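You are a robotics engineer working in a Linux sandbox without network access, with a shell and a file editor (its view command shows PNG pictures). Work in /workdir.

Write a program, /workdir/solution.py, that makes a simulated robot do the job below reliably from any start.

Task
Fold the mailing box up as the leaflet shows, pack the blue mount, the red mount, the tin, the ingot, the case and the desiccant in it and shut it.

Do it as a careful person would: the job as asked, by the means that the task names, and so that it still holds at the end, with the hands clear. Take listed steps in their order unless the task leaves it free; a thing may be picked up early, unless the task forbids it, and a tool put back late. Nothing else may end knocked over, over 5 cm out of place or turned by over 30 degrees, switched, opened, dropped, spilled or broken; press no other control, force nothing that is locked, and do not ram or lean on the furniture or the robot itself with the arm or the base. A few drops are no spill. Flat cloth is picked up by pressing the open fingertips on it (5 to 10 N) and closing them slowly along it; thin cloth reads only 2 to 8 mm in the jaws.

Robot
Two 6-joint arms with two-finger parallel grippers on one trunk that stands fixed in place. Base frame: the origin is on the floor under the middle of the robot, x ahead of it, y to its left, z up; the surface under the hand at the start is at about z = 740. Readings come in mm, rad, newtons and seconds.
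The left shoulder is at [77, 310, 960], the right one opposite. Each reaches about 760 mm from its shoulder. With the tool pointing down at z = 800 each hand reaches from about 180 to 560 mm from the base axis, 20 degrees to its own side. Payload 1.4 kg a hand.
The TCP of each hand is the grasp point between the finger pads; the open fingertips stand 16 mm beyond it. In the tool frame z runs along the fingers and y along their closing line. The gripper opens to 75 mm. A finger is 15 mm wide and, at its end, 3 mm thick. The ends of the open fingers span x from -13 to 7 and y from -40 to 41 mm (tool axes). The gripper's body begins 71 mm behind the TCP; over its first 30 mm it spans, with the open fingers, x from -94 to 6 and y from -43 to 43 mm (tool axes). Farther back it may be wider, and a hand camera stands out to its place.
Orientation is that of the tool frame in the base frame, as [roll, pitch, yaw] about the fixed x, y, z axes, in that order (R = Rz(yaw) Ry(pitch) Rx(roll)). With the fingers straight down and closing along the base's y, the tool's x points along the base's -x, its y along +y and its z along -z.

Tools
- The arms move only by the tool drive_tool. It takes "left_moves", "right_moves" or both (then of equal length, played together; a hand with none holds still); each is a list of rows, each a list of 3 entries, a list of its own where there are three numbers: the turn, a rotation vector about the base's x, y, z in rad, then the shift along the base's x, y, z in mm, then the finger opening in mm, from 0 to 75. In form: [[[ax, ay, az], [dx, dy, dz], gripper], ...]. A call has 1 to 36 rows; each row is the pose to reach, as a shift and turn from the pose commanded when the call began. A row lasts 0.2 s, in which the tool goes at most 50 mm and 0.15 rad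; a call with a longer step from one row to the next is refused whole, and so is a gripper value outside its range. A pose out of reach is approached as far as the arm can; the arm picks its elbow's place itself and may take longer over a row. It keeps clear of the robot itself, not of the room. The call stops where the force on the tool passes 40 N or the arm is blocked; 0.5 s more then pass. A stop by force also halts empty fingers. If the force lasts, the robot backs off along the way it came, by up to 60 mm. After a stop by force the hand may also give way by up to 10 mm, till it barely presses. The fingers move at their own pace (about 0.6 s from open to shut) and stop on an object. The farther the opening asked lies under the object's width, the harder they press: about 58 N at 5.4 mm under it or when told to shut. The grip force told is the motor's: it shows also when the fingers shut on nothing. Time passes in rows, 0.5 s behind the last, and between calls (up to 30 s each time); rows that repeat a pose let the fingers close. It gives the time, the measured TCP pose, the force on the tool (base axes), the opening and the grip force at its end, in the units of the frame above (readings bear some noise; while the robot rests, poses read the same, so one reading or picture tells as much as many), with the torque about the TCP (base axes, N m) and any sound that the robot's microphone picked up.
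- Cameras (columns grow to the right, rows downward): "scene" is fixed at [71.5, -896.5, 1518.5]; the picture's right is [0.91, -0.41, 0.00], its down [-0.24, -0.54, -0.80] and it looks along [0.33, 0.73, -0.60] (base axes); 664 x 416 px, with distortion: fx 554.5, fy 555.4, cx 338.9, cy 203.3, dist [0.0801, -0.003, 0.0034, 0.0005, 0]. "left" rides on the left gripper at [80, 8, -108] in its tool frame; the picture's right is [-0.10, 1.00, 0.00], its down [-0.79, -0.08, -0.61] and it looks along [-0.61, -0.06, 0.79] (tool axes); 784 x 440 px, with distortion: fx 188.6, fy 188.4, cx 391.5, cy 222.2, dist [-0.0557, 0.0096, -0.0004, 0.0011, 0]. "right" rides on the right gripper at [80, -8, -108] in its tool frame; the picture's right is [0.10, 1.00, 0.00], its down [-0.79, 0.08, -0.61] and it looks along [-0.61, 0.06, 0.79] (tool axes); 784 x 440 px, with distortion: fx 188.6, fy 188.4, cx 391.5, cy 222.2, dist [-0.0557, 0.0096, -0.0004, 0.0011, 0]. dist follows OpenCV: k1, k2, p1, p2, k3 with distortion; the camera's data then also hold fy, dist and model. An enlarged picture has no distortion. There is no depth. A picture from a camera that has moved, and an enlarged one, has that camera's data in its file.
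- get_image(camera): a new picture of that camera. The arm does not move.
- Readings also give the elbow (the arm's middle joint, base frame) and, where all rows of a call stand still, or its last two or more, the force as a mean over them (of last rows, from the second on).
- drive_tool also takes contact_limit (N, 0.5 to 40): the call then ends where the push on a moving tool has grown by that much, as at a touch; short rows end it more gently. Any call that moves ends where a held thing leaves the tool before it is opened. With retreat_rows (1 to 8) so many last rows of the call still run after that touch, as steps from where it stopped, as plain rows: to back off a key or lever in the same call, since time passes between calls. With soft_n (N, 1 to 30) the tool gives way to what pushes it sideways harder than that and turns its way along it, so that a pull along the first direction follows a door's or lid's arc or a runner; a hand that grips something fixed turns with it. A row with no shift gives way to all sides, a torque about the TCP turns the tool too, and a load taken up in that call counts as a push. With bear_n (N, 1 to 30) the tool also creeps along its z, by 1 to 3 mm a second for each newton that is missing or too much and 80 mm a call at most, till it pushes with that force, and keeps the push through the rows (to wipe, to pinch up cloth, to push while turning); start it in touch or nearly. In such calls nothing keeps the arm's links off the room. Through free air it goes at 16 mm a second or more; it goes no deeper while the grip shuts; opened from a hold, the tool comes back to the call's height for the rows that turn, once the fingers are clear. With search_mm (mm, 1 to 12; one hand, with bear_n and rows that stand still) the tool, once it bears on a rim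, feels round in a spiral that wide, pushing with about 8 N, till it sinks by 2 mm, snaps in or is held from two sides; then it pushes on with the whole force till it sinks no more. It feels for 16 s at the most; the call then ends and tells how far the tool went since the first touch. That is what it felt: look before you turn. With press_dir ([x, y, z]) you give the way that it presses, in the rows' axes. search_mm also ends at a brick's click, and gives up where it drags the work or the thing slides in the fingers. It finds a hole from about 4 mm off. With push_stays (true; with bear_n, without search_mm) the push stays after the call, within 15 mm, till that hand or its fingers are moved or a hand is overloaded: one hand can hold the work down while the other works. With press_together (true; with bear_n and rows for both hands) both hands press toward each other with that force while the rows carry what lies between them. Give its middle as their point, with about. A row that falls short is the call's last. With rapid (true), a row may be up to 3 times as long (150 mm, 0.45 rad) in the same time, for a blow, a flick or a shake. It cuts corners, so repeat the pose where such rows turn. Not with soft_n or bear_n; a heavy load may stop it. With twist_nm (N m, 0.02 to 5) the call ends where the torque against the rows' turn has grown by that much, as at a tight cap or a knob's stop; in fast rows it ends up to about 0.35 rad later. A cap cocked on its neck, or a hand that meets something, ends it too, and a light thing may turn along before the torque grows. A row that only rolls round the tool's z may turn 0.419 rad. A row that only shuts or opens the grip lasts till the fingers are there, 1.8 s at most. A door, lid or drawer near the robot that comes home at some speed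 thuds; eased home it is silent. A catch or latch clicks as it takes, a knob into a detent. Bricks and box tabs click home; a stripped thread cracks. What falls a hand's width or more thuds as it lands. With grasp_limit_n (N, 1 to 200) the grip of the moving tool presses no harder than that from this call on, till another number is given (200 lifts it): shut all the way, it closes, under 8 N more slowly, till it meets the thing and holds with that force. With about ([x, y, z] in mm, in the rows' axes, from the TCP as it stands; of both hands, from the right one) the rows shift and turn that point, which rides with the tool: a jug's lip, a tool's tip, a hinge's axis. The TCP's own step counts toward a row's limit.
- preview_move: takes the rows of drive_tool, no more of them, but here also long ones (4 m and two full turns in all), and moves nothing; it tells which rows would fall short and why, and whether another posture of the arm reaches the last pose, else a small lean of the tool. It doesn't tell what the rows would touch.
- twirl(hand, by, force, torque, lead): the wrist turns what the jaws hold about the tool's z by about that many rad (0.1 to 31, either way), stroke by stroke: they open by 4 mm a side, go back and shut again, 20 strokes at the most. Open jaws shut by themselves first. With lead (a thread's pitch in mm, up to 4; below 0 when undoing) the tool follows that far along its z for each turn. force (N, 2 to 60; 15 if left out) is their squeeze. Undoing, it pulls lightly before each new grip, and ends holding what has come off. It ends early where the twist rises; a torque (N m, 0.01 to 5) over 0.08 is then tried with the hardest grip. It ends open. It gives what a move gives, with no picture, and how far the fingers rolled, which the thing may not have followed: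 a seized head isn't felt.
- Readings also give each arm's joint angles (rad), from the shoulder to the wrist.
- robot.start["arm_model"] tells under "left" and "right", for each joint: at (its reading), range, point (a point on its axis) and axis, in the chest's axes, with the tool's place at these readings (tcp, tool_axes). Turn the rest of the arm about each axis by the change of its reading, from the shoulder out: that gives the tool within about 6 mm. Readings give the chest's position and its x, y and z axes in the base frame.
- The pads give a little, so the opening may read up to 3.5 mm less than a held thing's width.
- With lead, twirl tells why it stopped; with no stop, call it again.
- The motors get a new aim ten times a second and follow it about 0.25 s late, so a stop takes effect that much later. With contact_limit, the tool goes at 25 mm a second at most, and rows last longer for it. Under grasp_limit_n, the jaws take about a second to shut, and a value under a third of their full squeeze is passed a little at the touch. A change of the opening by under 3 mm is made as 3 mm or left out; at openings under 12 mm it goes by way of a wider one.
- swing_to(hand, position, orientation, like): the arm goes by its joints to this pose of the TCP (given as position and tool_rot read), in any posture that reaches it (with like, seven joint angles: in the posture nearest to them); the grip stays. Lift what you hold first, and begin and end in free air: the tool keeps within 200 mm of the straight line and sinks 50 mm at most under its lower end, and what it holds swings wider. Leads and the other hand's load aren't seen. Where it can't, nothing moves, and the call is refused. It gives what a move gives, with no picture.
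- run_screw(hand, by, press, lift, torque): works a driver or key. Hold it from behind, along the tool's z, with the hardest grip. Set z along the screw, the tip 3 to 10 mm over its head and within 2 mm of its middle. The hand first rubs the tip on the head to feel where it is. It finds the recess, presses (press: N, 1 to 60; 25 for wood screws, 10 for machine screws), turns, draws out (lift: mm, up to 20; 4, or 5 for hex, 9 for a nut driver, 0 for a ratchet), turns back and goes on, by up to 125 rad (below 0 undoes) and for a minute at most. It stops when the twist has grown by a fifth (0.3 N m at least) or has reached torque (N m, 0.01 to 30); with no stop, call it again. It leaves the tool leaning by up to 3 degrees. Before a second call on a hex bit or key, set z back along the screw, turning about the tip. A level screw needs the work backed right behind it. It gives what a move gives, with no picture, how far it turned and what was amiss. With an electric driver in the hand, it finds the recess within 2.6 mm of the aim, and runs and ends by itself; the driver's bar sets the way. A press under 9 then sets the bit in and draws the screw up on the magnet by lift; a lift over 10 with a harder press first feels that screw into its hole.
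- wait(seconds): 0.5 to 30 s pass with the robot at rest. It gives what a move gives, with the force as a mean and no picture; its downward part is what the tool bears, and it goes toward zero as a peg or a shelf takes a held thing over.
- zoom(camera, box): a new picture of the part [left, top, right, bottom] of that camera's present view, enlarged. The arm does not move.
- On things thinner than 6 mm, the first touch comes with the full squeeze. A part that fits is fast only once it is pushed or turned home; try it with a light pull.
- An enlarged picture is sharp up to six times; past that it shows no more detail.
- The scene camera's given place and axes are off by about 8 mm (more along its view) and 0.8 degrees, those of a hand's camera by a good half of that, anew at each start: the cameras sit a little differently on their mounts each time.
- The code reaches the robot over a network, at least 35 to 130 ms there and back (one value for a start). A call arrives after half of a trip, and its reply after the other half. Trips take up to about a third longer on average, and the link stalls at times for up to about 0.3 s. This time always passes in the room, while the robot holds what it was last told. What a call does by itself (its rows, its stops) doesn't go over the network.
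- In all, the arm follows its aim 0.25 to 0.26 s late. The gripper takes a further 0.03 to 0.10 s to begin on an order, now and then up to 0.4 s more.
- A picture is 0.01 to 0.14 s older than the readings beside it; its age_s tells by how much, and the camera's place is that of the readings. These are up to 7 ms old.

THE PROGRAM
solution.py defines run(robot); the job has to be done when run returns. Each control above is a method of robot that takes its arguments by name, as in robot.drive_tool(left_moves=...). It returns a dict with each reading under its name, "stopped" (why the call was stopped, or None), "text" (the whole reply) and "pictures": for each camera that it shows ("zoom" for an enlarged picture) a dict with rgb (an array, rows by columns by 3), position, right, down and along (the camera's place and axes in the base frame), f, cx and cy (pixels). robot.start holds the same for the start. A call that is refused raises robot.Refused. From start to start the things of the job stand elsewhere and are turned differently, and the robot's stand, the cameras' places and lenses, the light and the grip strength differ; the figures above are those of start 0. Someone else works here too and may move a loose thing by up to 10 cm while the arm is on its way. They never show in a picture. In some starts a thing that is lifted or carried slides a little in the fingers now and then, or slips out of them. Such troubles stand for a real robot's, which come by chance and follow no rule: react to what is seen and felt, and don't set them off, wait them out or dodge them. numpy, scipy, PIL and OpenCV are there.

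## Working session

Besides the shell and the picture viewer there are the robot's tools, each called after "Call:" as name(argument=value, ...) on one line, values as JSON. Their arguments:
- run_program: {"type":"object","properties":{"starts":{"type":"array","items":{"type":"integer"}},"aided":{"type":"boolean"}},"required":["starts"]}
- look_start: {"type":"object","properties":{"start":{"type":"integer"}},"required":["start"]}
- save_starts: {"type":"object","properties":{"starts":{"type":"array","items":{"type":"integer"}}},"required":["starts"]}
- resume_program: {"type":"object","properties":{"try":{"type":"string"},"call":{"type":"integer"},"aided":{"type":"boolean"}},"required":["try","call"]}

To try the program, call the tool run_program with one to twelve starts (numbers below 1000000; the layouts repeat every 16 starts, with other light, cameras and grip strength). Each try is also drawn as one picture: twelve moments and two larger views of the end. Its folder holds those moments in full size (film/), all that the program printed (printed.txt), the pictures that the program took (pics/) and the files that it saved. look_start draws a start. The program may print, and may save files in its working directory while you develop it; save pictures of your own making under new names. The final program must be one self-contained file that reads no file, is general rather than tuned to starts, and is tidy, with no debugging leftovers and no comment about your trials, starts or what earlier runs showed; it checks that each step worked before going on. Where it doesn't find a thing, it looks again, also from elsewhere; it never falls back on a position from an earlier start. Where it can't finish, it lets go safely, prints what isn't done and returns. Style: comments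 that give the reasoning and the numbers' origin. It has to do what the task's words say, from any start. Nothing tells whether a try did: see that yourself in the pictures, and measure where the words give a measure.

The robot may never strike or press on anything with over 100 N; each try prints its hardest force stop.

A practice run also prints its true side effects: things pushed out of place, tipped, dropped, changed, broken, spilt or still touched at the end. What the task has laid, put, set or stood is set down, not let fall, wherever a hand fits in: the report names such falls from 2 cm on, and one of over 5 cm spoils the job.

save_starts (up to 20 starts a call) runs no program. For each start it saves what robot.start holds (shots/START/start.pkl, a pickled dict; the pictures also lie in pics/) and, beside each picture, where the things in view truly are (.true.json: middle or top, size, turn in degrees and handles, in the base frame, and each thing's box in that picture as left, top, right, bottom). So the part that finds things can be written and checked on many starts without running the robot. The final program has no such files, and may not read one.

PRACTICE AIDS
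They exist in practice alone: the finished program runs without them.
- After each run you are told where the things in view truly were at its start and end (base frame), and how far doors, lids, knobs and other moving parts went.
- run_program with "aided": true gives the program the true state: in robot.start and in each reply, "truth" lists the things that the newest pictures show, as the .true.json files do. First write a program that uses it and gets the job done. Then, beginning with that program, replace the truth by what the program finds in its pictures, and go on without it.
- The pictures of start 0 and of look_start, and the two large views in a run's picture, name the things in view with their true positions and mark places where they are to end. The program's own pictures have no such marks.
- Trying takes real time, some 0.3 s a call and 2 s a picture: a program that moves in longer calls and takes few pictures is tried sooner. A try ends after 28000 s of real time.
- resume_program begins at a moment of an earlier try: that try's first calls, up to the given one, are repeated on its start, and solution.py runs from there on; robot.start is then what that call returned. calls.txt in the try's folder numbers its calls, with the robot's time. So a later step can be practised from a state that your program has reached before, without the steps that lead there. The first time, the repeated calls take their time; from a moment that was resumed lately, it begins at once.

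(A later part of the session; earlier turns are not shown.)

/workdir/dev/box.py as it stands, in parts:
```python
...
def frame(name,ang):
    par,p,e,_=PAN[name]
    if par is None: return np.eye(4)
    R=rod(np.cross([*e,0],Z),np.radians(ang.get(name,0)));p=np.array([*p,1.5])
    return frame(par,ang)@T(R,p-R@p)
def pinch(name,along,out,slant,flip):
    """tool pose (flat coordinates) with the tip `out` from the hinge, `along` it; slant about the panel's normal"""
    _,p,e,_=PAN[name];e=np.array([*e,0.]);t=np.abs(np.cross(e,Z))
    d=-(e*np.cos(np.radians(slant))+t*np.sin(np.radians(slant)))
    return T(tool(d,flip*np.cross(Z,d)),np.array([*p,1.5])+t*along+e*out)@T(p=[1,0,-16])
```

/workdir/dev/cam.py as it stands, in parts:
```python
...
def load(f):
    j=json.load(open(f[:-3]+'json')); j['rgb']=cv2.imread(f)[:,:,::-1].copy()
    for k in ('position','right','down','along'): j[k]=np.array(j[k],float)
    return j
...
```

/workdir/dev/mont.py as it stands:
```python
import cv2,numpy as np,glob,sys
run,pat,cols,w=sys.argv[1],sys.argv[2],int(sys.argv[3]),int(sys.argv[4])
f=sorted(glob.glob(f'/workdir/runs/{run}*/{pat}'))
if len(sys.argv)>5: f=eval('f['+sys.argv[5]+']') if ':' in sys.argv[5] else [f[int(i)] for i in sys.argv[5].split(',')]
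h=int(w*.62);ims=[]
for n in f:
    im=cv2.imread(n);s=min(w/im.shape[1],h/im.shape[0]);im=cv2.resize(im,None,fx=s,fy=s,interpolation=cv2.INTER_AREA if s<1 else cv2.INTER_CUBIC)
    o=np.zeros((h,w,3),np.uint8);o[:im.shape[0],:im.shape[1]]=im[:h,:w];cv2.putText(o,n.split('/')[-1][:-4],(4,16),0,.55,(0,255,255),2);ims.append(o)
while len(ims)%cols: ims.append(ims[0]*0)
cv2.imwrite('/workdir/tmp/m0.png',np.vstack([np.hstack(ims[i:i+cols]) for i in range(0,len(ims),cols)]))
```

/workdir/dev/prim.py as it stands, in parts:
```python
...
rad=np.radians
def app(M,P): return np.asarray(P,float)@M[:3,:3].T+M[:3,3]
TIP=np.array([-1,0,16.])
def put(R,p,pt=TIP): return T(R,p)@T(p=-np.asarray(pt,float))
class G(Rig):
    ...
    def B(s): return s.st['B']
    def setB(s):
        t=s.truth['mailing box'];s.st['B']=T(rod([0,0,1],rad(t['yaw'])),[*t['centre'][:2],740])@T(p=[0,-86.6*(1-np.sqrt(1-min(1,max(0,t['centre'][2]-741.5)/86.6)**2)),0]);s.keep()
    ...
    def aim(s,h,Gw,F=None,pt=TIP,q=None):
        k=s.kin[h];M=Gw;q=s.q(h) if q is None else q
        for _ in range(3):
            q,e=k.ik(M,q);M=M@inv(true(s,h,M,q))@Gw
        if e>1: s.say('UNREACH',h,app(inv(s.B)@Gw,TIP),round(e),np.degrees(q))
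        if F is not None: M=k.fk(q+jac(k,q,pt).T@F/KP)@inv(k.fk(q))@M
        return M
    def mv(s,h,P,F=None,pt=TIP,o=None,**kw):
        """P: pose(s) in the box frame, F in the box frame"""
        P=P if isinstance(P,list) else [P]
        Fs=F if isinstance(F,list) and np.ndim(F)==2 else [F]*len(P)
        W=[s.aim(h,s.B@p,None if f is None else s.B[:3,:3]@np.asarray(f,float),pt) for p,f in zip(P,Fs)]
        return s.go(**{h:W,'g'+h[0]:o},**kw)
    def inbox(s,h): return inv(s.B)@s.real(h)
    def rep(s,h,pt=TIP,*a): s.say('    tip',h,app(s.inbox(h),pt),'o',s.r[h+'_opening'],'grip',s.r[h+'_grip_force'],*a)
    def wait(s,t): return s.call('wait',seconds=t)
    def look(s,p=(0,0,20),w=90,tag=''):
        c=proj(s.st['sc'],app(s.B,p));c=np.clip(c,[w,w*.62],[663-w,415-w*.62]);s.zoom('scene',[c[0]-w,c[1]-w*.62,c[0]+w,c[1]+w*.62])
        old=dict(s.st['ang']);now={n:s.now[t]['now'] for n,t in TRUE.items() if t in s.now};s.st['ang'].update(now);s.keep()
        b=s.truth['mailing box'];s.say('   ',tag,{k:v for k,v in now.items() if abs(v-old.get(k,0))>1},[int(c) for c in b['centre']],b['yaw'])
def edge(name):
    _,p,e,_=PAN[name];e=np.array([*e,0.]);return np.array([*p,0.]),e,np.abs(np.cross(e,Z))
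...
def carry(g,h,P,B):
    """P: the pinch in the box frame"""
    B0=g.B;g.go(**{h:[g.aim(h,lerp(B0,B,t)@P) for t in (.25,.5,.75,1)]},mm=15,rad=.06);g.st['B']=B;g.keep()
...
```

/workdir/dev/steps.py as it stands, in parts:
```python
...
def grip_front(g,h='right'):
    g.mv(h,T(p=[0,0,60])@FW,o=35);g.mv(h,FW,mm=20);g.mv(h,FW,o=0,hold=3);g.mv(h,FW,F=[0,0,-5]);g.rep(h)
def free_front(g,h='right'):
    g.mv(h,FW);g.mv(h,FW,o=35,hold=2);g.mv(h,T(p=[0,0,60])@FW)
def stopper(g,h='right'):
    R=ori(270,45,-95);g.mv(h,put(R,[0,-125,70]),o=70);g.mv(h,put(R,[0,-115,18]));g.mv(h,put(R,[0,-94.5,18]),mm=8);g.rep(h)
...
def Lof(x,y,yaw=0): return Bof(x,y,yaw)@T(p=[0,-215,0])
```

View /workdir/tmp/m0.png

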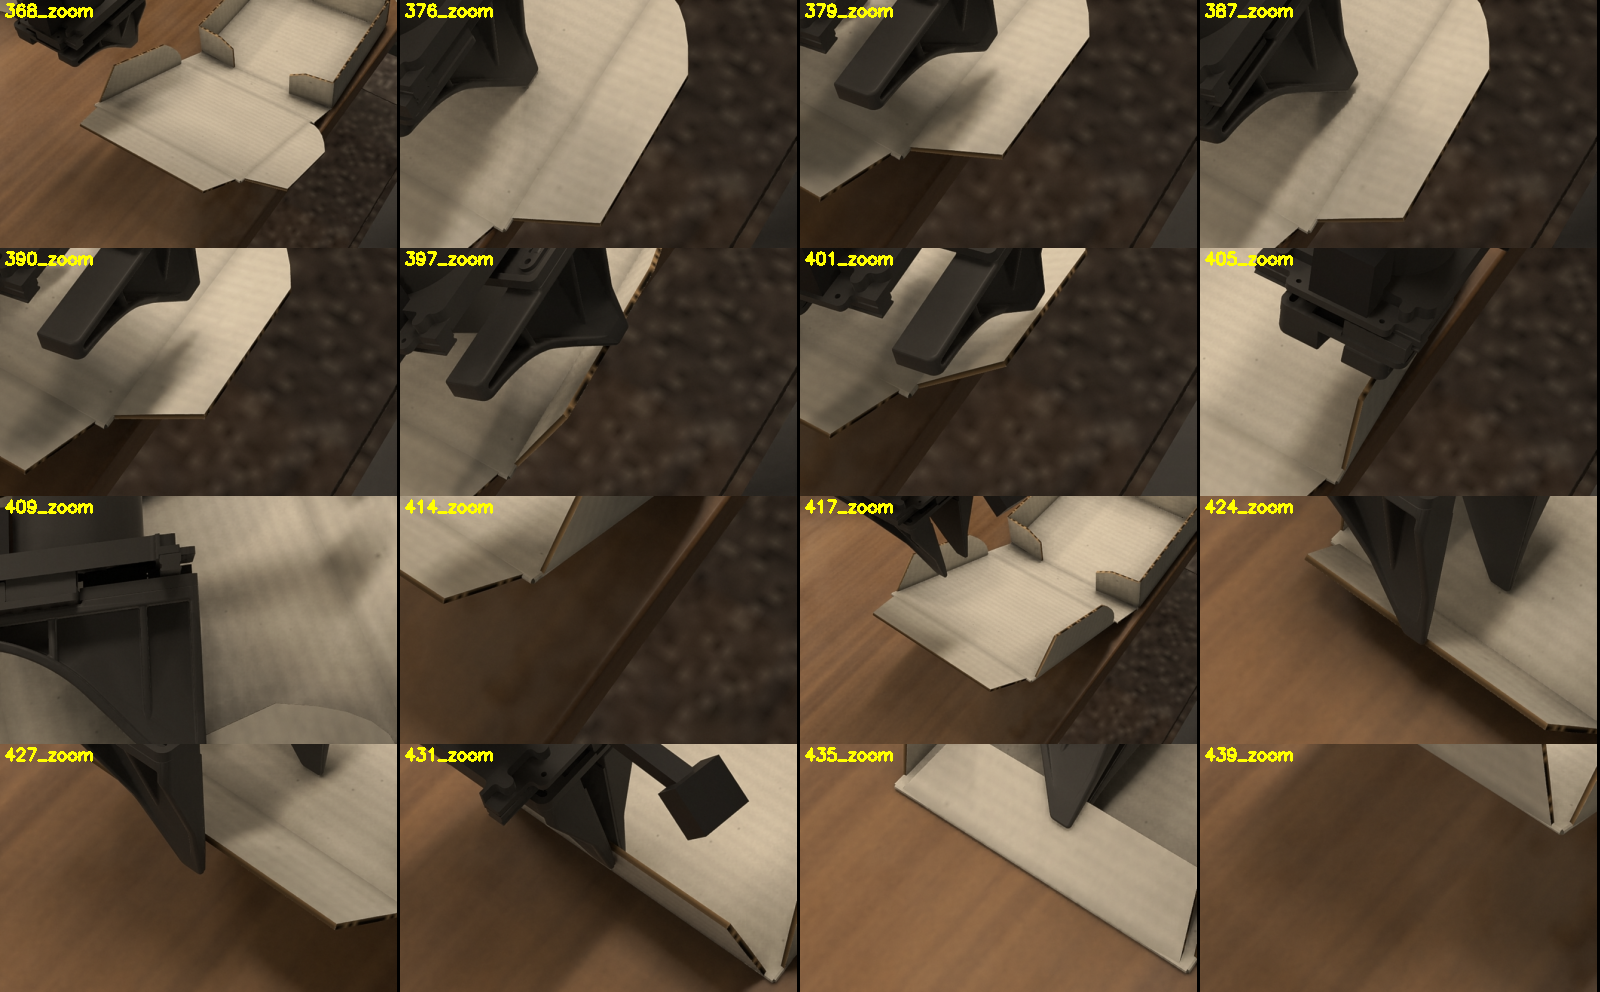

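```bash
cd /workdir; cat >> dev/steps.py <<'E'
def lidlean(g,h,name,flip,along,top,wait=6,before=None,after=None,sl=0,back=27):
    p,e,t=edge(name);r=app(g.inbox(h),TIP)[2]-1.5
    at=lambda a,r=r,b=0:frame(name,{name:a,'back wall':b})@pinch(name,along,r,sl,flip)
    if before is not None: carry(g,h,at(90),before)
    g.mv(h,[at(a) for a in np.linspace(90,top,5)],F=[0,0,-2],rad=.08);g.wait(wait);g.rep(h);g.look(p,60,'leaned')
    rest=(top-13)/1.5
    g.mv(h,[at(a) for a in np.linspace(top,rest,5)[1:]],F=[0,0,-1],rad=.1)
    if after is not None: carry(g,h,at(rest),after)
    g.mv(h,[at(rest,b=b) for b in np.linspace(0,back,4)],rad=.08)
    g.mv(h,at(rest,b=back),o=25,hold=1);g.mv(h,at(rest,70,back));g.look(p,130,'released');g.setB()
SIZE={'blue mount':(40,40,18),'red mount':(40,40,18),'tin':(48,48,20),'ingot':(50,28,17),'case':(56,36,19),'desiccant':(38,38,22)}
def hand_at(h,p,az):
    """tool with x toward az (world), leaning toward its base as far as the reach asks"""
    b=np.array([60,300 if h=='left' else -300]);d=b-p[:2];l=np.clip((np.linalg.norm(d)-440)/5.5,0,45)
    return T(ori(az,l,np.degrees(np.arctan2(d[1],d[0]))),p)
def pack1(g,n,u,v,h='right'):
    t=g.truth[n];c=np.array(t['centre'],float);c[2]=740+20;L,W,Hh=SIZE[n]
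    b=np.degrees(np.arctan2(-300-c[1],60-c[0]))%360
    az=b if L==W else b+(t['yaw']-b+90)%180-90
    M=hand_at(h,c,az);M=M@T(p=[0,0,0]);up=T(p=[0,0,100])
    g.go(**{h:g.aim(h,up@M)},gr=min(75,W+24));g.go(**{h:g.aim(h,M)},mm=20);g.go(gr=0,hold=4,grasp_limit_n=25);g.rep(h)
    g.go(**{h:g.aim(h,up@M)},mm=25)
    d=app(g.B,[u,v,23]);yaw=np.degrees(np.arctan2(g.B[1,0],g.B[0,0]))
    want=yaw+(270 if abs(az-b)>45 else 180)
    N=T(rod([0,0,1],rad((np.degrees(np.arctan2(-300-d[1],60-d[0]))-b))),d)@T(M[:3,:3]) if L!=W else hand_at(h,d,np.degrees(np.arctan2(-300-d[1],60-d[0])))
    g.go(**{h:g.aim(h,up@N)});g.go(**{h:g.aim(h,N)},mm=15);g.go(gr=W+10,hold=3);g.go(**{h:g.aim(h,up@N)},mm=25);g.look((0,0,20),130,n)
E
cat > dev/exp.py <<'E'
from steps import *
def run(robot):
    g=G(robot,('051',367))
    try: main(g)
    except Short: pass
    finally: g.end()
def main(g):
    g.go(right=T(ori(180),[330,-300,930]))
    lidlean(g,'left','flap',-1,0,156,after=Lof(400,265))
    g.go(left=T(ori(180),[330,450,950]))
    g.say(g.truth.keys())
    for n,u,v in (('tin',-50,40),('desiccant',0,40),('red mount',50,40),('blue mount',-50,-30),('case',0,-25),('ingot',50,-25)): pack1(g,n,u,v)
E
python3 - <<'E'
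import pickle
d=pickle.load(open('/workdir/shots/7/start.pkl','rb'));print(d.keys())
E
cat shots/7/*scene.true.json | head -c 1500
```

```text
dict_keys(['stopped', 'text', 't', 'left_position', 'left_tool_rot', 'left_contact_force', 'left_torque', 'left_opening', 'left_grip_force', 'left_joint angles', 'left_elbow', 'right_position', 'right_tool_rot', 'right_contact_force', 'right_torque', 'right_opening', 'right_grip_force', 'right_joint angles', 'right_elbow', 'chest position', 'chest axes', 'pictures', 'arm_model'])cat: 'shots/7/*scene.true.json': No such file or directory
```

```bash
cd /workdir; ls shots/7 shots/7/*/ ; python3 - <<'E'
s=open('dev/exp.py').read()
s=s.replace("    g.say(g.truth.keys())\n","    for n,c,y in (('blue mount',[373,-186,749],0),('red mount',[502,-272,749],0),('tin',[481,-377,750],0),('ingot',[696,-197,748],-62),('case',[607,-236,749],175),('desiccant',[401,-302,751],0)): g.truth[n]=dict(centre=c,yaw=y)\n")
open('dev/exp.py','w').write(s)
E
```

```text
shots/7:
pics
start.pkl

shots/7/pics/:
000_left.json
000_left.png
000_left.true.json
000_right.json
000_right.png
000_right.true.json
000_scene.json
000_scene.png
000_scene.true.json
```

Call:
resume_program(try="051_start7", call=367, aided=true)

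```text
start 7: the program ran to its end; ended at 805 s after 65 calls; force stops 0; side effects: none; picture: runs/052_start7/film.png
truly, at the start (base frame, mm): mailing box middle [468.0, 92.0, 741.0], turned -3.0 degrees; blue mount middle [373.0, -186.0, 749.0], turned -61.0 degrees; mailing box inside top [468.0, 94.0, 743.0], turned -3.0 degrees; red mount middle [502.0, -272.0, 749.0], turned -158.0 degrees; tin middle [481.0, -377.0, 750.0], turned 49.0 degrees; ingot middle [696.0, -197.0, 748.0], turned -62.0 degrees; case middle [607.0, -236.0, 749.0], turned 175.0 degrees; desiccant middle [401.0, -302.0, 751.0], turned 25.0 degrees; mailing box left front ear middle [342.0, -14.0, 741.0], turned to -0.0 degrees (shut 90.0, open 0.0); mailing box left side middle [348.0, 99.0, 741.0], turned to 0.0 degrees (shut 90.0, open 0.0); mailing box left back ear middle [354.0, 209.0, 741.0], turned to 0.0 degrees (shut 90.0, open 0.0); mailing box front wall middle [463.0, -18.0, 741.0], turned to -0.0 degrees (shut 90.0, open 0.0); mailing box wall top middle [461.0, -45.0, 741.0], turned to -0.0 degrees (shut 90.0, open 0.0); mailing box inner wall middle [460.0, -72.0, 741.0], turned to 0.0 degrees (shut 90.0, open 0.0); mailing box back wall middle [474.0, 203.0, 741.0], turned to -0.0 degrees (shut 90.0, open 0.0); mailing box left lid wing middle [369.0, 317.0, 741.0], turned to 0.0 degrees (shut 90.0, open 0.0)
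truly, at the end (base frame, mm): mailing box middle [407.0, 48.0, 741.0], turned 1.0 degrees; blue mount middle [358.0, 11.0, 752.0], turned -33.0 degrees; mailing box inside top [407.0, 49.0, 743.0], turned 1.0 degrees; red mount middle [457.0, 87.0, 752.0], turned -118.0 degrees; tin middle [352.0, 79.0, 753.0], turned 111.0 degrees; ingot middle [709.0, -195.0, 748.0], turned -62.0 degrees; case middle [552.0, -202.0, 749.0], turned 170.0 degrees; desiccant middle [405.0, 83.0, 754.0], turned 72.0 degrees; mailing box wall top middle [409.0, -36.0, 790.0], turned to 80.6 degrees (shut 90.0, open 0.0); mailing box right side middle [504.0, 50.0, 766.0], turned to 89.3 degrees (shut 90.0, open 0.0); mailing box right front ear middle [477.0, -34.0, 766.0], turned to 89.6 degrees (shut 90.0, open 0.0); mailing box inner wall middle [409.0, -32.0, 767.0], turned to 98.4 degrees (shut 90.0, open 0.0); mailing box front wall middle [409.0, -39.0, 766.0], turned to 89.5 degrees (shut 90.0, open 0.0); mailing box right back ear middle [476.0, 135.0, 766.0], turned to 83.5 degrees (shut 90.0, open 0.0); mailing box left side middle [310.0, 46.0, 766.0], turned to 88.7 degrees (shut 90.0, open 0.0); mailing box back wall middle [405.0, 155.0, 753.0], turned to 28.8 degrees (shut 90.0, open 0.0)
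truly, parts that move: mailing box left front ear turns from 90 (shut) to 0 (open) degrees: -0 at the start, -0 to -0 on the way, -0 at the end; mailing box left side turns from 90 (shut) to 0 (open) degrees: 0 at the start, 0 to 88.7 on the way, 88.7 at the end; mailing box left back ear turns from 90 (shut) to 0 (open) degrees: 0 at the start, 0 to 82.2 on the way, 82.2 at the end; mailing box front wall turns from 90 (shut) to 0 (open) degrees: -0 at the start, -0 to 89.5 on the way, 89.5 at the end; mailing box wall top turns from 90 (shut) to 0 (open) degrees: -0 at the start, -0 to 80.6 on the way, 80.6 at the end; mailing box inner wall turns from 90 (shut) to 0 (open) degrees: 0 at the start, 0 to 98.5 on the way, 98.4 at the end; mailing box back wall turns from 90 (shut) to 0 (open) degrees: -0 at the start, -0 to 28.8 on the way, 28.8 at the end; mailing box left lid wing turns from 90 (shut) to 0 (open) degrees: 0 at the start, 0 to 148.4 on the way, 87.2 at the end
```

```bash
cd /workdir; grep -v '] go' runs/052*/log.txt | cut -c1-220; python3 dev/mont.py 052 'pics/*zoom.png' 4 400 -8:
```

```text
[370]     tip left [  1.8 272.4  14.5] o 1.9 grip 54.5
[371]     leaned {'far wing': 83.5, 'flap': 155.0} [406, 171, 782] 2.0
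[377]     released {'lid': -1.2, 'flap': 90.2} [408, 48, 741] 1.0
[381]     tip right [  67.5 -427.8    5.3] o 46.2 grip 26.3
[387]     tin {} [408, 48, 741] 1.0
[390]     tip right [ -11.3 -351.3    4.6] o 36.6 grip 22.1
[396]     desiccant {} [408, 48, 741] 1.0
[399]     tip right [  89.9 -321.6    4.6] o 38.9 grip 20.6
[405]     red mount {} [408, 48, 741] 1.0
[408]     tip right [ -38.  -232.7    3.4] o 38.2 grip 26.6
[414]     blue mount {} [408, 48, 741] 1.0
[417]     tip right [ 200.3 -287.5    6.1] o 0.0 grip 41.5
[423]     case {} [408, 48, 741] 1.0
[426]     tip right [ 301.7 -248.4   18.7] o 0.0 grip 6.7
[432]     ingot {} [407, 48, 741] 1.0
```

View /workdir/tmp/m0.png

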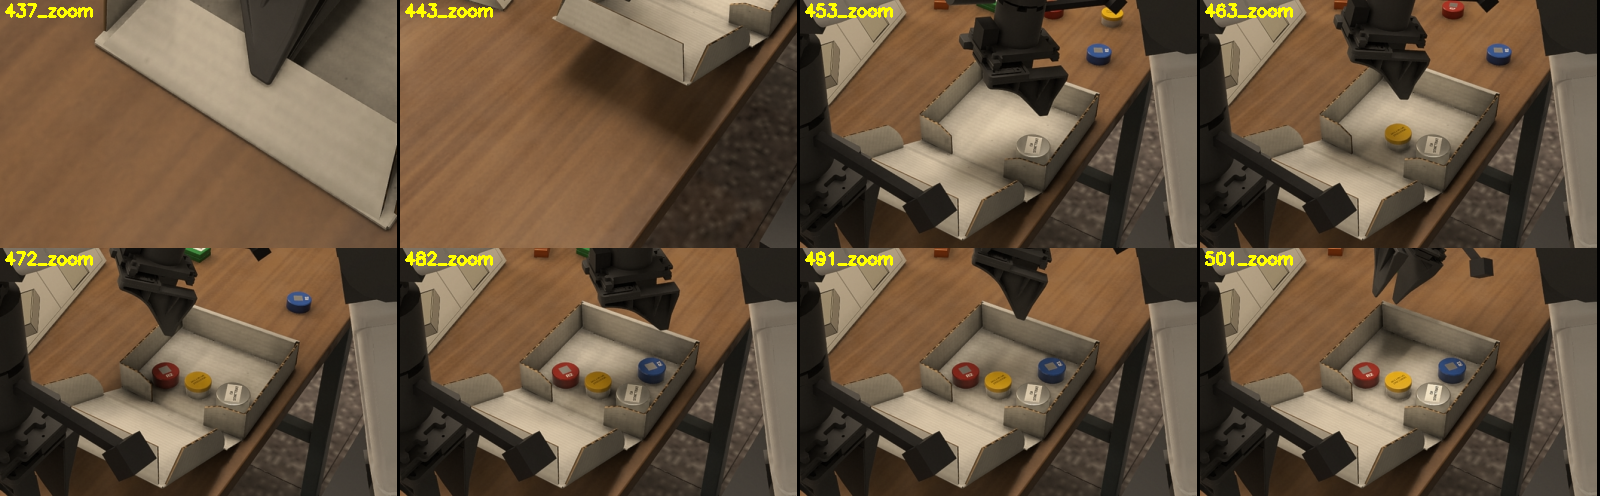

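```bash
cd /workdir; cat >> dev/steps.py <<'E'
def lidang(A): return {'back wall':min(A,90),'lid':max(0,A-90)}
def lidpush(A,o=60,back=14,bw=90,dn=0):
    a={'back wall':min(A,bw),'lid':max(0,A-bw)};p=app(frame('lid',a),[0,297.6-back,dn])
    l=np.interp(A,[30,90,120,180],[35,20,15,0])
    return put(rod([0,1,0],rad(-15))@ori(180,l,90),p,TIP+[0,o/2,0])
E
cat > dev/exp.py <<'E'
from steps import *
def run(robot):
    g=G(robot,('052',432))
    try: main(g)
    except Short: pass
    finally: g.end()
def main(g):
    h='left';L=lambda tag:g.look((0,20,80),170,tag)
    grip_front(g)
    g.mv(h,T(p=[0,45,70])@lidpush(29),o=60);g.mv(h,T(p=[0,25,0])@lidpush(29));g.mv(h,lidpush(29));L('at')
    for A in (45,60,75,90):
        g.mv(h,[lidpush(A-7),lidpush(A)],mm=15);g.rep(h);L(A)
    free_front(g);g.mv('right',put(ori(230,20,-90),[-20,-300,140]));L('free')
    stopper(g)
    for A in (105,120,135,150,160):
        g.mv(h,[lidpush(A-7),lidpush(A)],mm=15);g.rep(h);L(A)
E
```

```text
(no output)
```

Call:
resume_program(try="052_start7", call=432, aided=true)

```text
start 7: the program ran to its end; ended at 839 s after 33 calls; force stops 0; side effects: rt box lid is still touched; picture: runs/053_start7/film.png
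truly, at the start (base frame, mm): mailing box middle [468.0, 92.0, 741.0], turned -3.0 degrees; blue mount middle [373.0, -186.0, 749.0], turned -61.0 degrees; mailing box inside top [468.0, 94.0, 743.0], turned -3.0 degrees; red mount middle [502.0, -272.0, 749.0], turned -158.0 degrees; tin middle [481.0, -377.0, 750.0], turned 49.0 degrees; ingot middle [696.0, -197.0, 748.0], turned -62.0 degrees; case middle [607.0, -236.0, 749.0], turned 175.0 degrees; desiccant middle [401.0, -302.0, 751.0], turned 25.0 degrees; mailing box left front ear middle [342.0, -14.0, 741.0], turned to -0.0 degrees (shut 90.0, open 0.0); mailing box left side middle [348.0, 99.0, 741.0], turned to 0.0 degrees (shut 90.0, open 0.0); mailing box left back ear middle [354.0, 209.0, 741.0], turned to 0.0 degrees (shut 90.0, open 0.0); mailing box front wall middle [463.0, -18.0, 741.0], turned to -0.0 degrees (shut 90.0, open 0.0); mailing box wall top middle [461.0, -45.0, 741.0], turned to -0.0 degrees (shut 90.0, open 0.0); mailing box inner wall middle [460.0, -72.0, 741.0], turned to 0.0 degrees (shut 90.0, open 0.0); mailing box back wall middle [474.0, 203.0, 741.0], turned to -0.0 degrees (shut 90.0, open 0.0); mailing box left lid wing middle [369.0, 317.0, 741.0], turned to 0.0 degrees (shut 90.0, open 0.0)
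truly, at the end (base frame, mm): mailing box middle [408.0, 44.0, 741.0], turned 1.0 degrees; tin middle [352.0, 76.0, 753.0], turned 110.0 degrees; ingot middle [709.0, -195.0, 748.0], turned -62.0 degrees; case middle [552.0, -202.0, 749.0], turned 170.0 degrees; mailing box lid flap middle [409.0, -20.0, 856.0], turned to 90.0 degrees (shut 90.0, open 0.0); mailing box front wall middle [409.0, -43.0, 766.0], turned to 89.5 degrees (shut 90.0, open 0.0); mailing box inner wall middle [409.0, -36.0, 767.0], turned to 98.8 degrees (shut 90.0, open 0.0); mailing box wall top middle [409.0, -40.0, 790.0], turned to 80.2 degrees (shut 90.0, open 0.0); mailing box right front ear middle [477.0, -39.0, 766.0], turned to 89.6 degrees (shut 90.0, open 0.0); mailing box lid middle [408.0, 60.0, 831.0], turned to 58.7 degrees (shut 90.0, open 0.0); mailing box right lid wing middle [501.0, 49.0, 817.0], turned to 87.1 degrees (shut 90.0, open 0.0); mailing box left lid wing middle [315.0, 46.0, 817.0], turned to 87.2 degrees (shut 90.0, open 0.0); mailing box right side middle [505.0, 45.0, 766.0], turned to 89.2 degrees (shut 90.0, open 0.0); mailing box left side middle [311.0, 42.0, 766.0], turned to 88.7 degrees (shut 90.0, open 0.0); mailing box back wall middle [406.0, 130.0, 766.0], turned to 90.5 degrees (shut 90.0, open 0.0); mailing box right back ear middle [476.0, 128.0, 766.0], turned to 90.0 degrees (shut 90.0, open 0.0)
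truly, parts that move: mailing box left front ear turns from 90 (shut) to 0 (open) degrees: -0 at the start, -0 to -0 on the way, -0 at the end; mailing box left side turns from 90 (shut) to 0 (open) degrees: 0 at the start, 0 to 88.7 on the way, 88.7 at the end; mailing box left back ear turns from 90 (shut) to 0 (open) degrees: 0 at the start, 0 to 89 on the way, 89 at the end; mailing box front wall turns from 90 (shut) to 0 (open) degrees: -0 at the start, -0 to 89.6 on the way, 89.5 at the end; mailing box wall top turns from 90 (shut) to 0 (open) degrees: -0 at the start, -0 to 80.8 on the way, 80.2 at the end; mailing box inner wall turns from 90 (shut) to 0 (open) degrees: 0 at the start, 0 to 99.7 on the way, 98.8 at the end; mailing box back wall turns from 90 (shut) to 0 (open) degrees: -0 at the start, -0 to 90.5 on the way, 90.5 at the end; mailing box left lid wing turns from 90 (shut) to 0 (open) degrees: 0 at the start, 0 to 87.3 on the way, 87.2 at the end
```

```bash
cd /workdir; grep -v '] go' runs/053*/log.txt | cut -c1-220; python3 dev/mont.py 053 'pics/*zoom.png' 4 400 -12:
```

```text
[436]     tip right [ -0.4 -84.   21.3] o 9.0 grip 26.0
[440]     at {'inner wall': 99.7} [408, 44, 741] 1.0
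[441]     tip left [ -4.1 203.5 151.2] o 60.0 grip 0.3
[442]     45 {} [408, 44, 741] 1.0
[443]     tip left [ -3.4 161.3 181.1] o 60.0 grip 0.4
[444]     60 {'lid': 2.6} [408, 44, 741] 1.0
[445]     tip left [ -4.3 113.8 200.1] o 60.0 grip 0.1
[446]     75 {'lid': 4.7} [408, 44, 741] 1.0
[447]     tip left [ -4.   62.1 207.5] o 60.0 grip 0.2
[448]     90 {'lid': 6.9} [408, 44, 741] 1.0
[453]     free {'near back ear': 89.0, 'far back ear': 89.0, 'back wall': 82.9} [408, 44, 741] 1.0
[456]     tip right [ -0.8 -96.1  19.6] o 70.0 grip 0.1
[457]     tip left [ -3.4  25.2 203.1] o 60.0 grip 0.1
[458]     105 {'lid': 11.2} [408, 43, 741] 1.0
[459]     tip left [ -2.9 -10.7 188.9] o 60.0 grip 0.0
[460]     120 {'lid': 26.3} [408, 43, 741] 1.0
[461]     tip left [ -1.8 -43.  164.5] o 60.0 grip 0.2
[462]     135 {'lid': 42.1} [408, 43, 741] 1.0
[463]     tip left [  1.3 -63.3 141. ] o 59.8 grip 0.1
[464]     150 {'lid': 53.7, 'far wing': 87.0} [408, 44, 741] 1.0
[465] SHORT 
left hand out of reach, approached as far as the arm can: row 3 (row 3: the arm would meet the other arm; short by 9.0 mm and 0.017 rad)
right_position: [412.1, -64.9, 769.8]
right_tool_rot: [-3.002, 0.735, -1.457]
right_contact_force: [-0.9, -1.4, 
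```

View /workdir/tmp/m0.png

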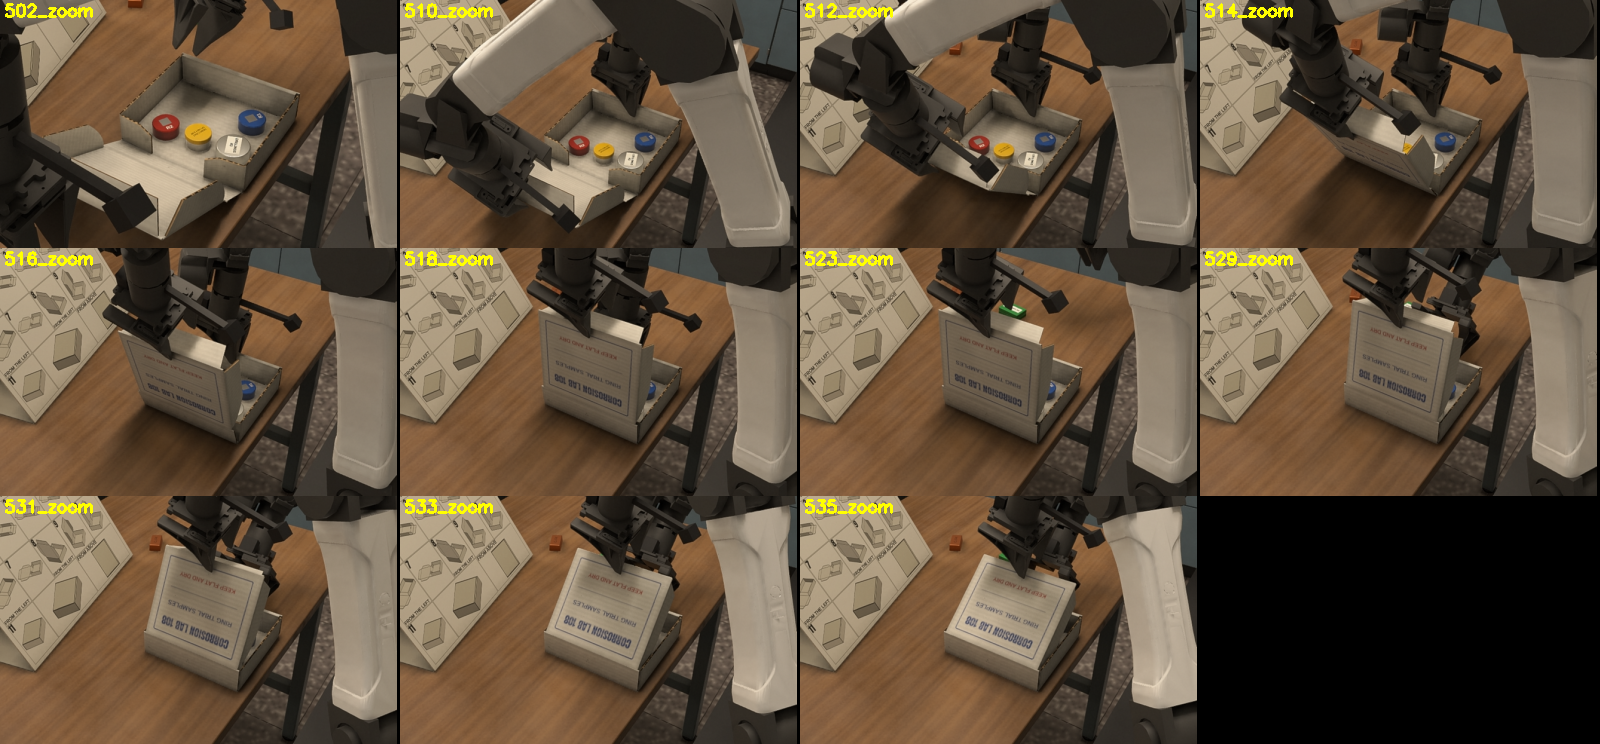

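```bash
cd /workdir; cat > dev/exp.py <<'E'
from steps import *
def run(robot):
    g=G(robot,('053',464))
    try: main(g)
    except Short: pass
    finally: g.end()
def main(g):
    h='left';L=lambda tag:g.look((0,0,50),80,tag)
    g.mv('right',[put(ori(270,45,-95),[0,-150,25]),put(ori(230,20,-90),[-20,-350,140])])
    for A,bw in ((158,86),(164,80),(169,80),(174,84),(180,90)):
        g.mv(h,lidpush(A,bw=bw),F=[0,0,-2],mm=8);g.rep(h,TIP+[0,30,0]);L(A)
    for F in (6,12):
        g.mv(h,lidpush(180),F=[0,0,-F],mm=8,hold=2);g.rep(h,TIP+[0,30,0]);L(F)
    g.wait(5)
    g.mv(h,lidpush(180));g.mv(h,T(p=[0,10,40])@lidpush(180),mm=10);L('up');g.mv(h,T(p=[0,60,140])@lidpush(180));L('off');g.wait(10);L('later')
E
```

```text
(no output)
```

Call:
resume_program(try="053_start7", call=464, aided=true)

```text
start 7: the program ran to its end; ended at 870 s after 23 calls; force stops 0; side effects: none; picture: runs/054_start7/film.png
truly, at the start (base frame, mm): mailing box middle [468.0, 92.0, 741.0], turned -3.0 degrees; blue mount middle [373.0, -186.0, 749.0], turned -61.0 degrees; mailing box inside top [468.0, 94.0, 743.0], turned -3.0 degrees; red mount middle [502.0, -272.0, 749.0], turned -158.0 degrees; tin middle [481.0, -377.0, 750.0], turned 49.0 degrees; ingot middle [696.0, -197.0, 748.0], turned -62.0 degrees; case middle [607.0, -236.0, 749.0], turned 175.0 degrees; desiccant middle [401.0, -302.0, 751.0], turned 25.0 degrees; mailing box left front ear middle [342.0, -14.0, 741.0], turned to -0.0 degrees (shut 90.0, open 0.0); mailing box left side middle [348.0, 99.0, 741.0], turned to 0.0 degrees (shut 90.0, open 0.0); mailing box left back ear middle [354.0, 209.0, 741.0], turned to 0.0 degrees (shut 90.0, open 0.0); mailing box front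 wall middle [463.0, -18.0, 741.0], turned to -0.0 degrees (shut 90.0, open 0.0); mailing box wall top middle [461.0, -45.0, 741.0], turned to -0.0 degrees (shut 90.0, open 0.0); mailing box inner wall middle [460.0, -72.0, 741.0], turned to 0.0 degrees (shut 90.0, open 0.0); mailing box back wall middle [474.0, 203.0, 741.0], turned to -0.0 degrees (shut 90.0, open 0.0); mailing box left lid wing middle [369.0, 317.0, 741.0], turned to 0.0 degrees (shut 90.0, open 0.0)
truly, at the end (base frame, mm): mailing box middle [408.0, 44.0, 741.0], turned 1.0 degrees; blue mount middle [358.0, 9.0, 752.0], turned -33.0 degrees; mailing box inside top [408.0, 45.0, 743.0], turned 1.0 degrees; red mount middle [458.0, 84.0, 752.0], turned -118.0 degrees; tin middle [352.0, 76.0, 753.0], turned 110.0 degrees; ingot middle [709.0, -195.0, 748.0], turned -62.0 degrees; case middle [552.0, -202.0, 749.0], turned 170.0 degrees; desiccant middle [406.0, 80.0, 754.0], turned 72.0 degrees; mailing box lid flap middle [406.0, 129.0, 940.0], turned to 84.9 degrees (shut 90.0, open 0.0); mailing box wall top middle [409.0, -40.0, 790.0], turned to 82.9 degrees (shut 90.0, open 0.0); mailing box lid middle [406.0, 156.0, 859.0], turned to 45.9 degrees (shut 90.0, open 0.0); mailing box left lid wing middle [313.0, 135.0, 861.0], turned to 87.2 degrees (shut 90.0, open 0.0); mailing box right lid wing middle [499.0, 138.0, 861.0], turned to 87.4 degrees (shut 90.0, open 0.0); mailing box inner wall middle [409.0, -36.0, 767.0], turned to 96.1 degrees (shut 90.0, open 0.0); mailing box front wall middle [409.0, -43.0, 766.0], turned to 89.4 degrees (shut 90.0, open 0.0); mailing box left front ear middle [341.0, -41.0, 766.0], turned to 89.6 degrees (shut 90.0, open 0.0)
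truly, parts that move: mailing box left front ear turns from 90 (shut) to 0 (open) degrees: -0 at the start, -0 to 89.6 on the way, 89.6 at the end; mailing box left side turns from 90 (shut) to 0 (open) degrees: 0 at the start, 0 to 88.7 on the way, 88.7 at the end; mailing box left back ear turns from 90 (shut) to 0 (open) degrees: 0 at the start, 0 to 89 on the way, 89 at the end; mailing box front wall turns from 90 (shut) to 0 (open) degrees: -0 at the start, -0 to 89.6 on the way, 89.4 at the end; mailing box wall top turns from 90 (shut) to 0 (open) degrees: -0 at the start, -0 to 82.9 on the way, 82.9 at the end; mailing box inner wall turns from 90 (shut) to 0 (open) degrees: 0 at the start, 0 to 99.7 on the way, 96.1 at the end; mailing box back wall turns from 90 (shut) to 0 (open) degrees: -0 at the start, -0 to 82.9 on the way, 82.9 at the end; mailing box left lid wing turns from 90 (shut) to 0 (open) degrees: 0 at the start, 0 to 87.2 on the way, 87.2 at the end
```

```bash
cd /workdir; cat runs/054*/log.txt | cut -c1-220; python3 dev/mont.py 054 'pics/*zoom.png' 4 400 -10:
```

```text
[465] go r at[ 398.3 -311.   898.8] err[-1.2  2.2  2.4] [-0.  -0.3  0.2] F[-7.9, 2.4, -2.3] o70.0 
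[466] go l at[403.3 -22.8 861.5] err[0.1 0.4 5.1] [-0.4 -0.2 -0.1] F[-1.8, 2.4, 1.5] o60.0 
[466]     tip left [ -3.  -44.2 104.4] o 60.0 grip 0.0
[467]     158 {'lid': 67.8} [407, 44, 741] 1.0
[468] go l at[403.6 -26.  847.5] err[ 0.4 -1.9  6.8] [-1.1 -0.2 -0.1] F[-7.3, 7.8, 1.2] o59.8 
[468]     tip left [ -2.7 -47.   90.7] o 59.8 grip 0.0
[469]     164 {'lid': 73.9} [407, 44, 741] 1.0
[470] go l at[403.7 -27.  843.1] err[ 0.5  0.8 15.4] [-1.  -0.6 -0.2] F[-6.5, 6.9, 4.2] o60.0 
[470]     tip left [ -2.6 -47.7  86.8] o 60.0 grip 0.3
[471]     169 {} [407, 44, 741] 1.0
[472] go l at[403.4 -28.  842.1] err[ 0.1  5.6 27.1] [-0.4 -1.  -0.4] F[-5.2, 4.7, 8.8] o60.2 
[472]     tip left [ -2.8 -48.3  86.5] o 60.2 grip 0.4
[473]     174 {} [407, 44, 741] 1.0
[474] go l at[402.9 -29.4 840.1] err[-0.5 10.7 40.9] [ 1.6 -0.9 -0.6] F[-9.2, 10.1, 12.9] o60.2 
[474]     tip left [ -3.3 -49.1  85.7] o 60.2 grip 0.8
[475]     180 {} [408, 44, 741] 1.0
[476] go l at[402.8 -26.1 838.8] err[ 5.7  8.  53.4] [ 1.  -2.7 -0.7] F[-1.8, 2.0, 17.4] o60.2 
[476]     tip left [ -3.3 -45.5  84.9] o 60.2 grip 1.2
[477]     6 {'lid': 79.7, 'flap': 84.2} [408, 44, 741] 1.0
[478] go l at[403.3 -24.6 837.3] err[16.3 -0.1 71.9] [-0.9 -5.5 -0.9] F[-7.5, 5.9, 20.9] o60.2 
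[478]     tip left [ -2.7 -43.9  83.7] o 60.2 grip 1.0
[479]     12 {'wall top': 81.9, 'inner wall': 97.2} [408, 44, 741] 1.0
[481] go l at[402.8 -26.9 838.7] err[-3.6 16.1 32.4] [ 3.7 -0.5 -0.7] F[-9.0, 10.8, 10.3] o60.4 
[482] go l at[404.4 -25.  842.4] err[-2.2  7.5 -3.7] [ 2.5  0.2 -0.3] F[4.1, -4.8, 1.2] o60.0 
[483]     up {'inner wall': 96.1} [408, 44, 741] 1.0
[484] go l at[407.1  18.  940.8] err[ 0.4 -0.5 -4.2] [ 0.8 -0.1  0.3] F[-5.1, 3.4, -4.1] o60.0 
[485]     off {'lid': 45.9} [408, 44, 741] 1.0
[487]     later {} [408, 44, 741] 1.0
```

View /workdir/tmp/m0.png

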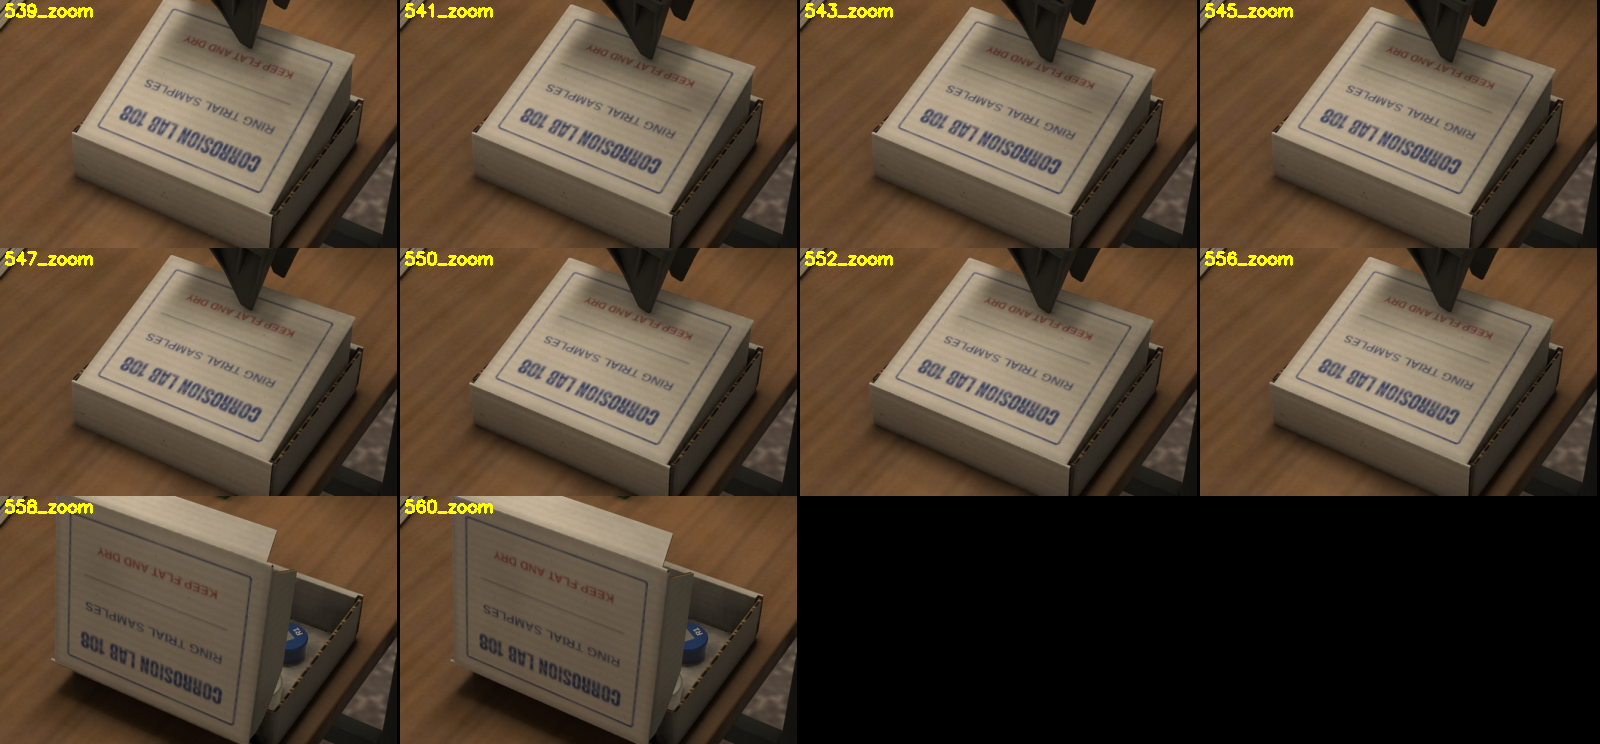

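```bash
cd /workdir; cat > dev/exp.py <<'E'
from steps import *
def run(robot):
    g=G(robot,('054',467))
    try: main(g)
    except Short: pass
    finally: g.end()
def main(g):
    h='left';L=lambda tag:g.look((0,0,50),80,tag)
    def P(A,o=0,back=26):
        return put(rod([0,1,0],rad(-15))@ori(180,25,90),app(frame('lid',lidang(A)),[0,297.6-back,0]),TIP+[0,o/2,0])
    g.mv(h,P(160,60),F=[0,0,-2],pt=TIP+[0,30,0]);g.mv(h,[P(160,60),P(160,30),P(160,0)],o=[60,30,0],mm=6,F=[0,0,-2]);g.rep(h);L('shut')
    R=ori(270,55,-95)
    g.mv('right',put(R,[0,-150,75]),o=40);g.mv('right',put(R,[0,-90,72]));g.mv('right',put(R,[0,-72,72]),F=[0,3,0],mm=6);g.rep('right');L('pushed')
    g.mv(h,P(166),F=[0,0,-2],mm=6);g.mv('right',put(R,[0,-73,63]),F=[0,3,0],mm=6);L(166)
    g.mv(h,P(172),F=[0,0,-3],mm=6);g.rep(h);L(172)
    g.mv('right',put(R,[0,-150,70]));L('right off')
    for F in (3,6,12):
        g.mv(h,P(180),F=[0,0,-F],mm=8,hold=2);g.rep(h);L(F)
    g.wait(5)
    g.mv(h,P(180));g.mv(h,T(p=[0,10,40])@P(180),mm=10);g.rep(h);L('up');g.mv(h,T(p=[0,60,140])@P(180));L('off');g.wait(10);L('later')
E
```

```text
(no output)
```

Call:
resume_program(try="054_start7", call=467, aided=true)

```text
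start 7: the program ran to its end; ended at 881 s after 28 calls; force stops 0; side effects: none; picture: runs/055_start7/film.png
truly, at the start (base frame, mm): mailing box middle [468.0, 92.0, 741.0], turned -3.0 degrees; blue mount middle [373.0, -186.0, 749.0], turned -61.0 degrees; mailing box inside top [468.0, 94.0, 743.0], turned -3.0 degrees; red mount middle [502.0, -272.0, 749.0], turned -158.0 degrees; tin middle [481.0, -377.0, 750.0], turned 49.0 degrees; ingot middle [696.0, -197.0, 748.0], turned -62.0 degrees; case middle [607.0, -236.0, 749.0], turned 175.0 degrees; desiccant middle [401.0, -302.0, 751.0], turned 25.0 degrees; mailing box left front ear middle [342.0, -14.0, 741.0], turned to -0.0 degrees (shut 90.0, open 0.0); mailing box left side middle [348.0, 99.0, 741.0], turned to 0.0 degrees (shut 90.0, open 0.0); mailing box left back ear middle [354.0, 209.0, 741.0], turned to 0.0 degrees (shut 90.0, open 0.0); mailing box front wall middle [463.0, -18.0, 741.0], turned to -0.0 degrees (shut 90.0, open 0.0); mailing box wall top middle [461.0, -45.0, 741.0], turned to -0.0 degrees (shut 90.0, open 0.0); mailing box inner wall middle [460.0, -72.0, 741.0], turned to 0.0 degrees (shut 90.0, open 0.0); mailing box back wall middle [474.0, 203.0, 741.0], turned to -0.0 degrees (shut 90.0, open 0.0); mailing box left lid wing middle [369.0, 317.0, 741.0], turned to 0.0 degrees (shut 90.0, open 0.0)
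truly, at the end (base frame, mm): mailing box middle [408.0, 51.0, 741.0], turned 1.0 degrees; blue mount middle [358.0, 14.0, 752.0], turned -33.0 degrees; tin middle [353.0, 83.0, 753.0], turned 110.0 degrees; ingot middle [709.0, -195.0, 748.0], turned -62.0 degrees; case middle [552.0, -202.0, 749.0], turned 170.0 degrees; mailing box lid flap middle [407.0, 99.0, 928.0], turned to 90.1 degrees (shut 90.0, open 0.0); mailing box wall top middle [409.0, -33.0, 790.0], turned to 80.2 degrees (shut 90.0, open 0.0); mailing box front wall middle [409.0, -36.0, 766.0], turned to 89.5 degrees (shut 90.0, open 0.0); mailing box inner wall middle [409.0, -29.0, 767.0], turned to 98.8 degrees (shut 90.0, open 0.0); mailing box lid middle [407.0, 143.0, 857.0], turned to 56.3 degrees (shut 90.0, open 0.0); mailing box left front ear middle [342.0, -33.0, 766.0], turned to 89.6 degrees (shut 90.0, open 0.0); mailing box left lid wing middle [314.0, 123.0, 854.0], turned to 87.3 degrees (shut 90.0, open 0.0); mailing box right lid wing middle [500.0, 125.0, 854.0], turned to 87.8 degrees (shut 90.0, open 0.0); mailing box left side middle [311.0, 50.0, 766.0], turned to 89.6 degrees (shut 90.0, open 0.0); mailing box left back ear middle [337.0, 135.0, 766.0], turned to 86.8 degrees (shut 90.0, open 0.0); mailing box back wall middle [407.0, 153.0, 760.0], turned to 51.5 degrees (shut 90.0, open 0.0)
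truly, parts that move: mailing box left front ear turns from 90 (shut) to 0 (open) degrees: -0 at the start, -0 to 89.6 on the way, 89.6 at the end; mailing box left side turns from 90 (shut) to 0 (open) degrees: 0 at the start, 0 to 89.6 on the way, 89.6 at the end; mailing box left back ear turns from 90 (shut) to 0 (open) degrees: 0 at the start, 0 to 92.9 on the way, 86.8 at the end; mailing box front wall turns from 90 (shut) to 0 (open) degrees: -0 at the start, -0 to 89.5 on the way, 89.5 at the end; mailing box wall top turns from 90 (shut) to 0 (open) degrees: -0 at the start, -0 to 80.2 on the way, 80.2 at the end; mailing box inner wall turns from 90 (shut) to 0 (open) degrees: 0 at the start, 0 to 98.8 on the way, 98.8 at the end; mailing box back wall turns from 90 (shut) to 0 (open) degrees: -0 at the start, -0 to 90.5 on the way, 51.5 at the end; mailing box left lid wing turns from 90 (shut) to 0 (open) degrees: 0 at the start, 0 to 87.8 on the way, 87.3 at the end
```

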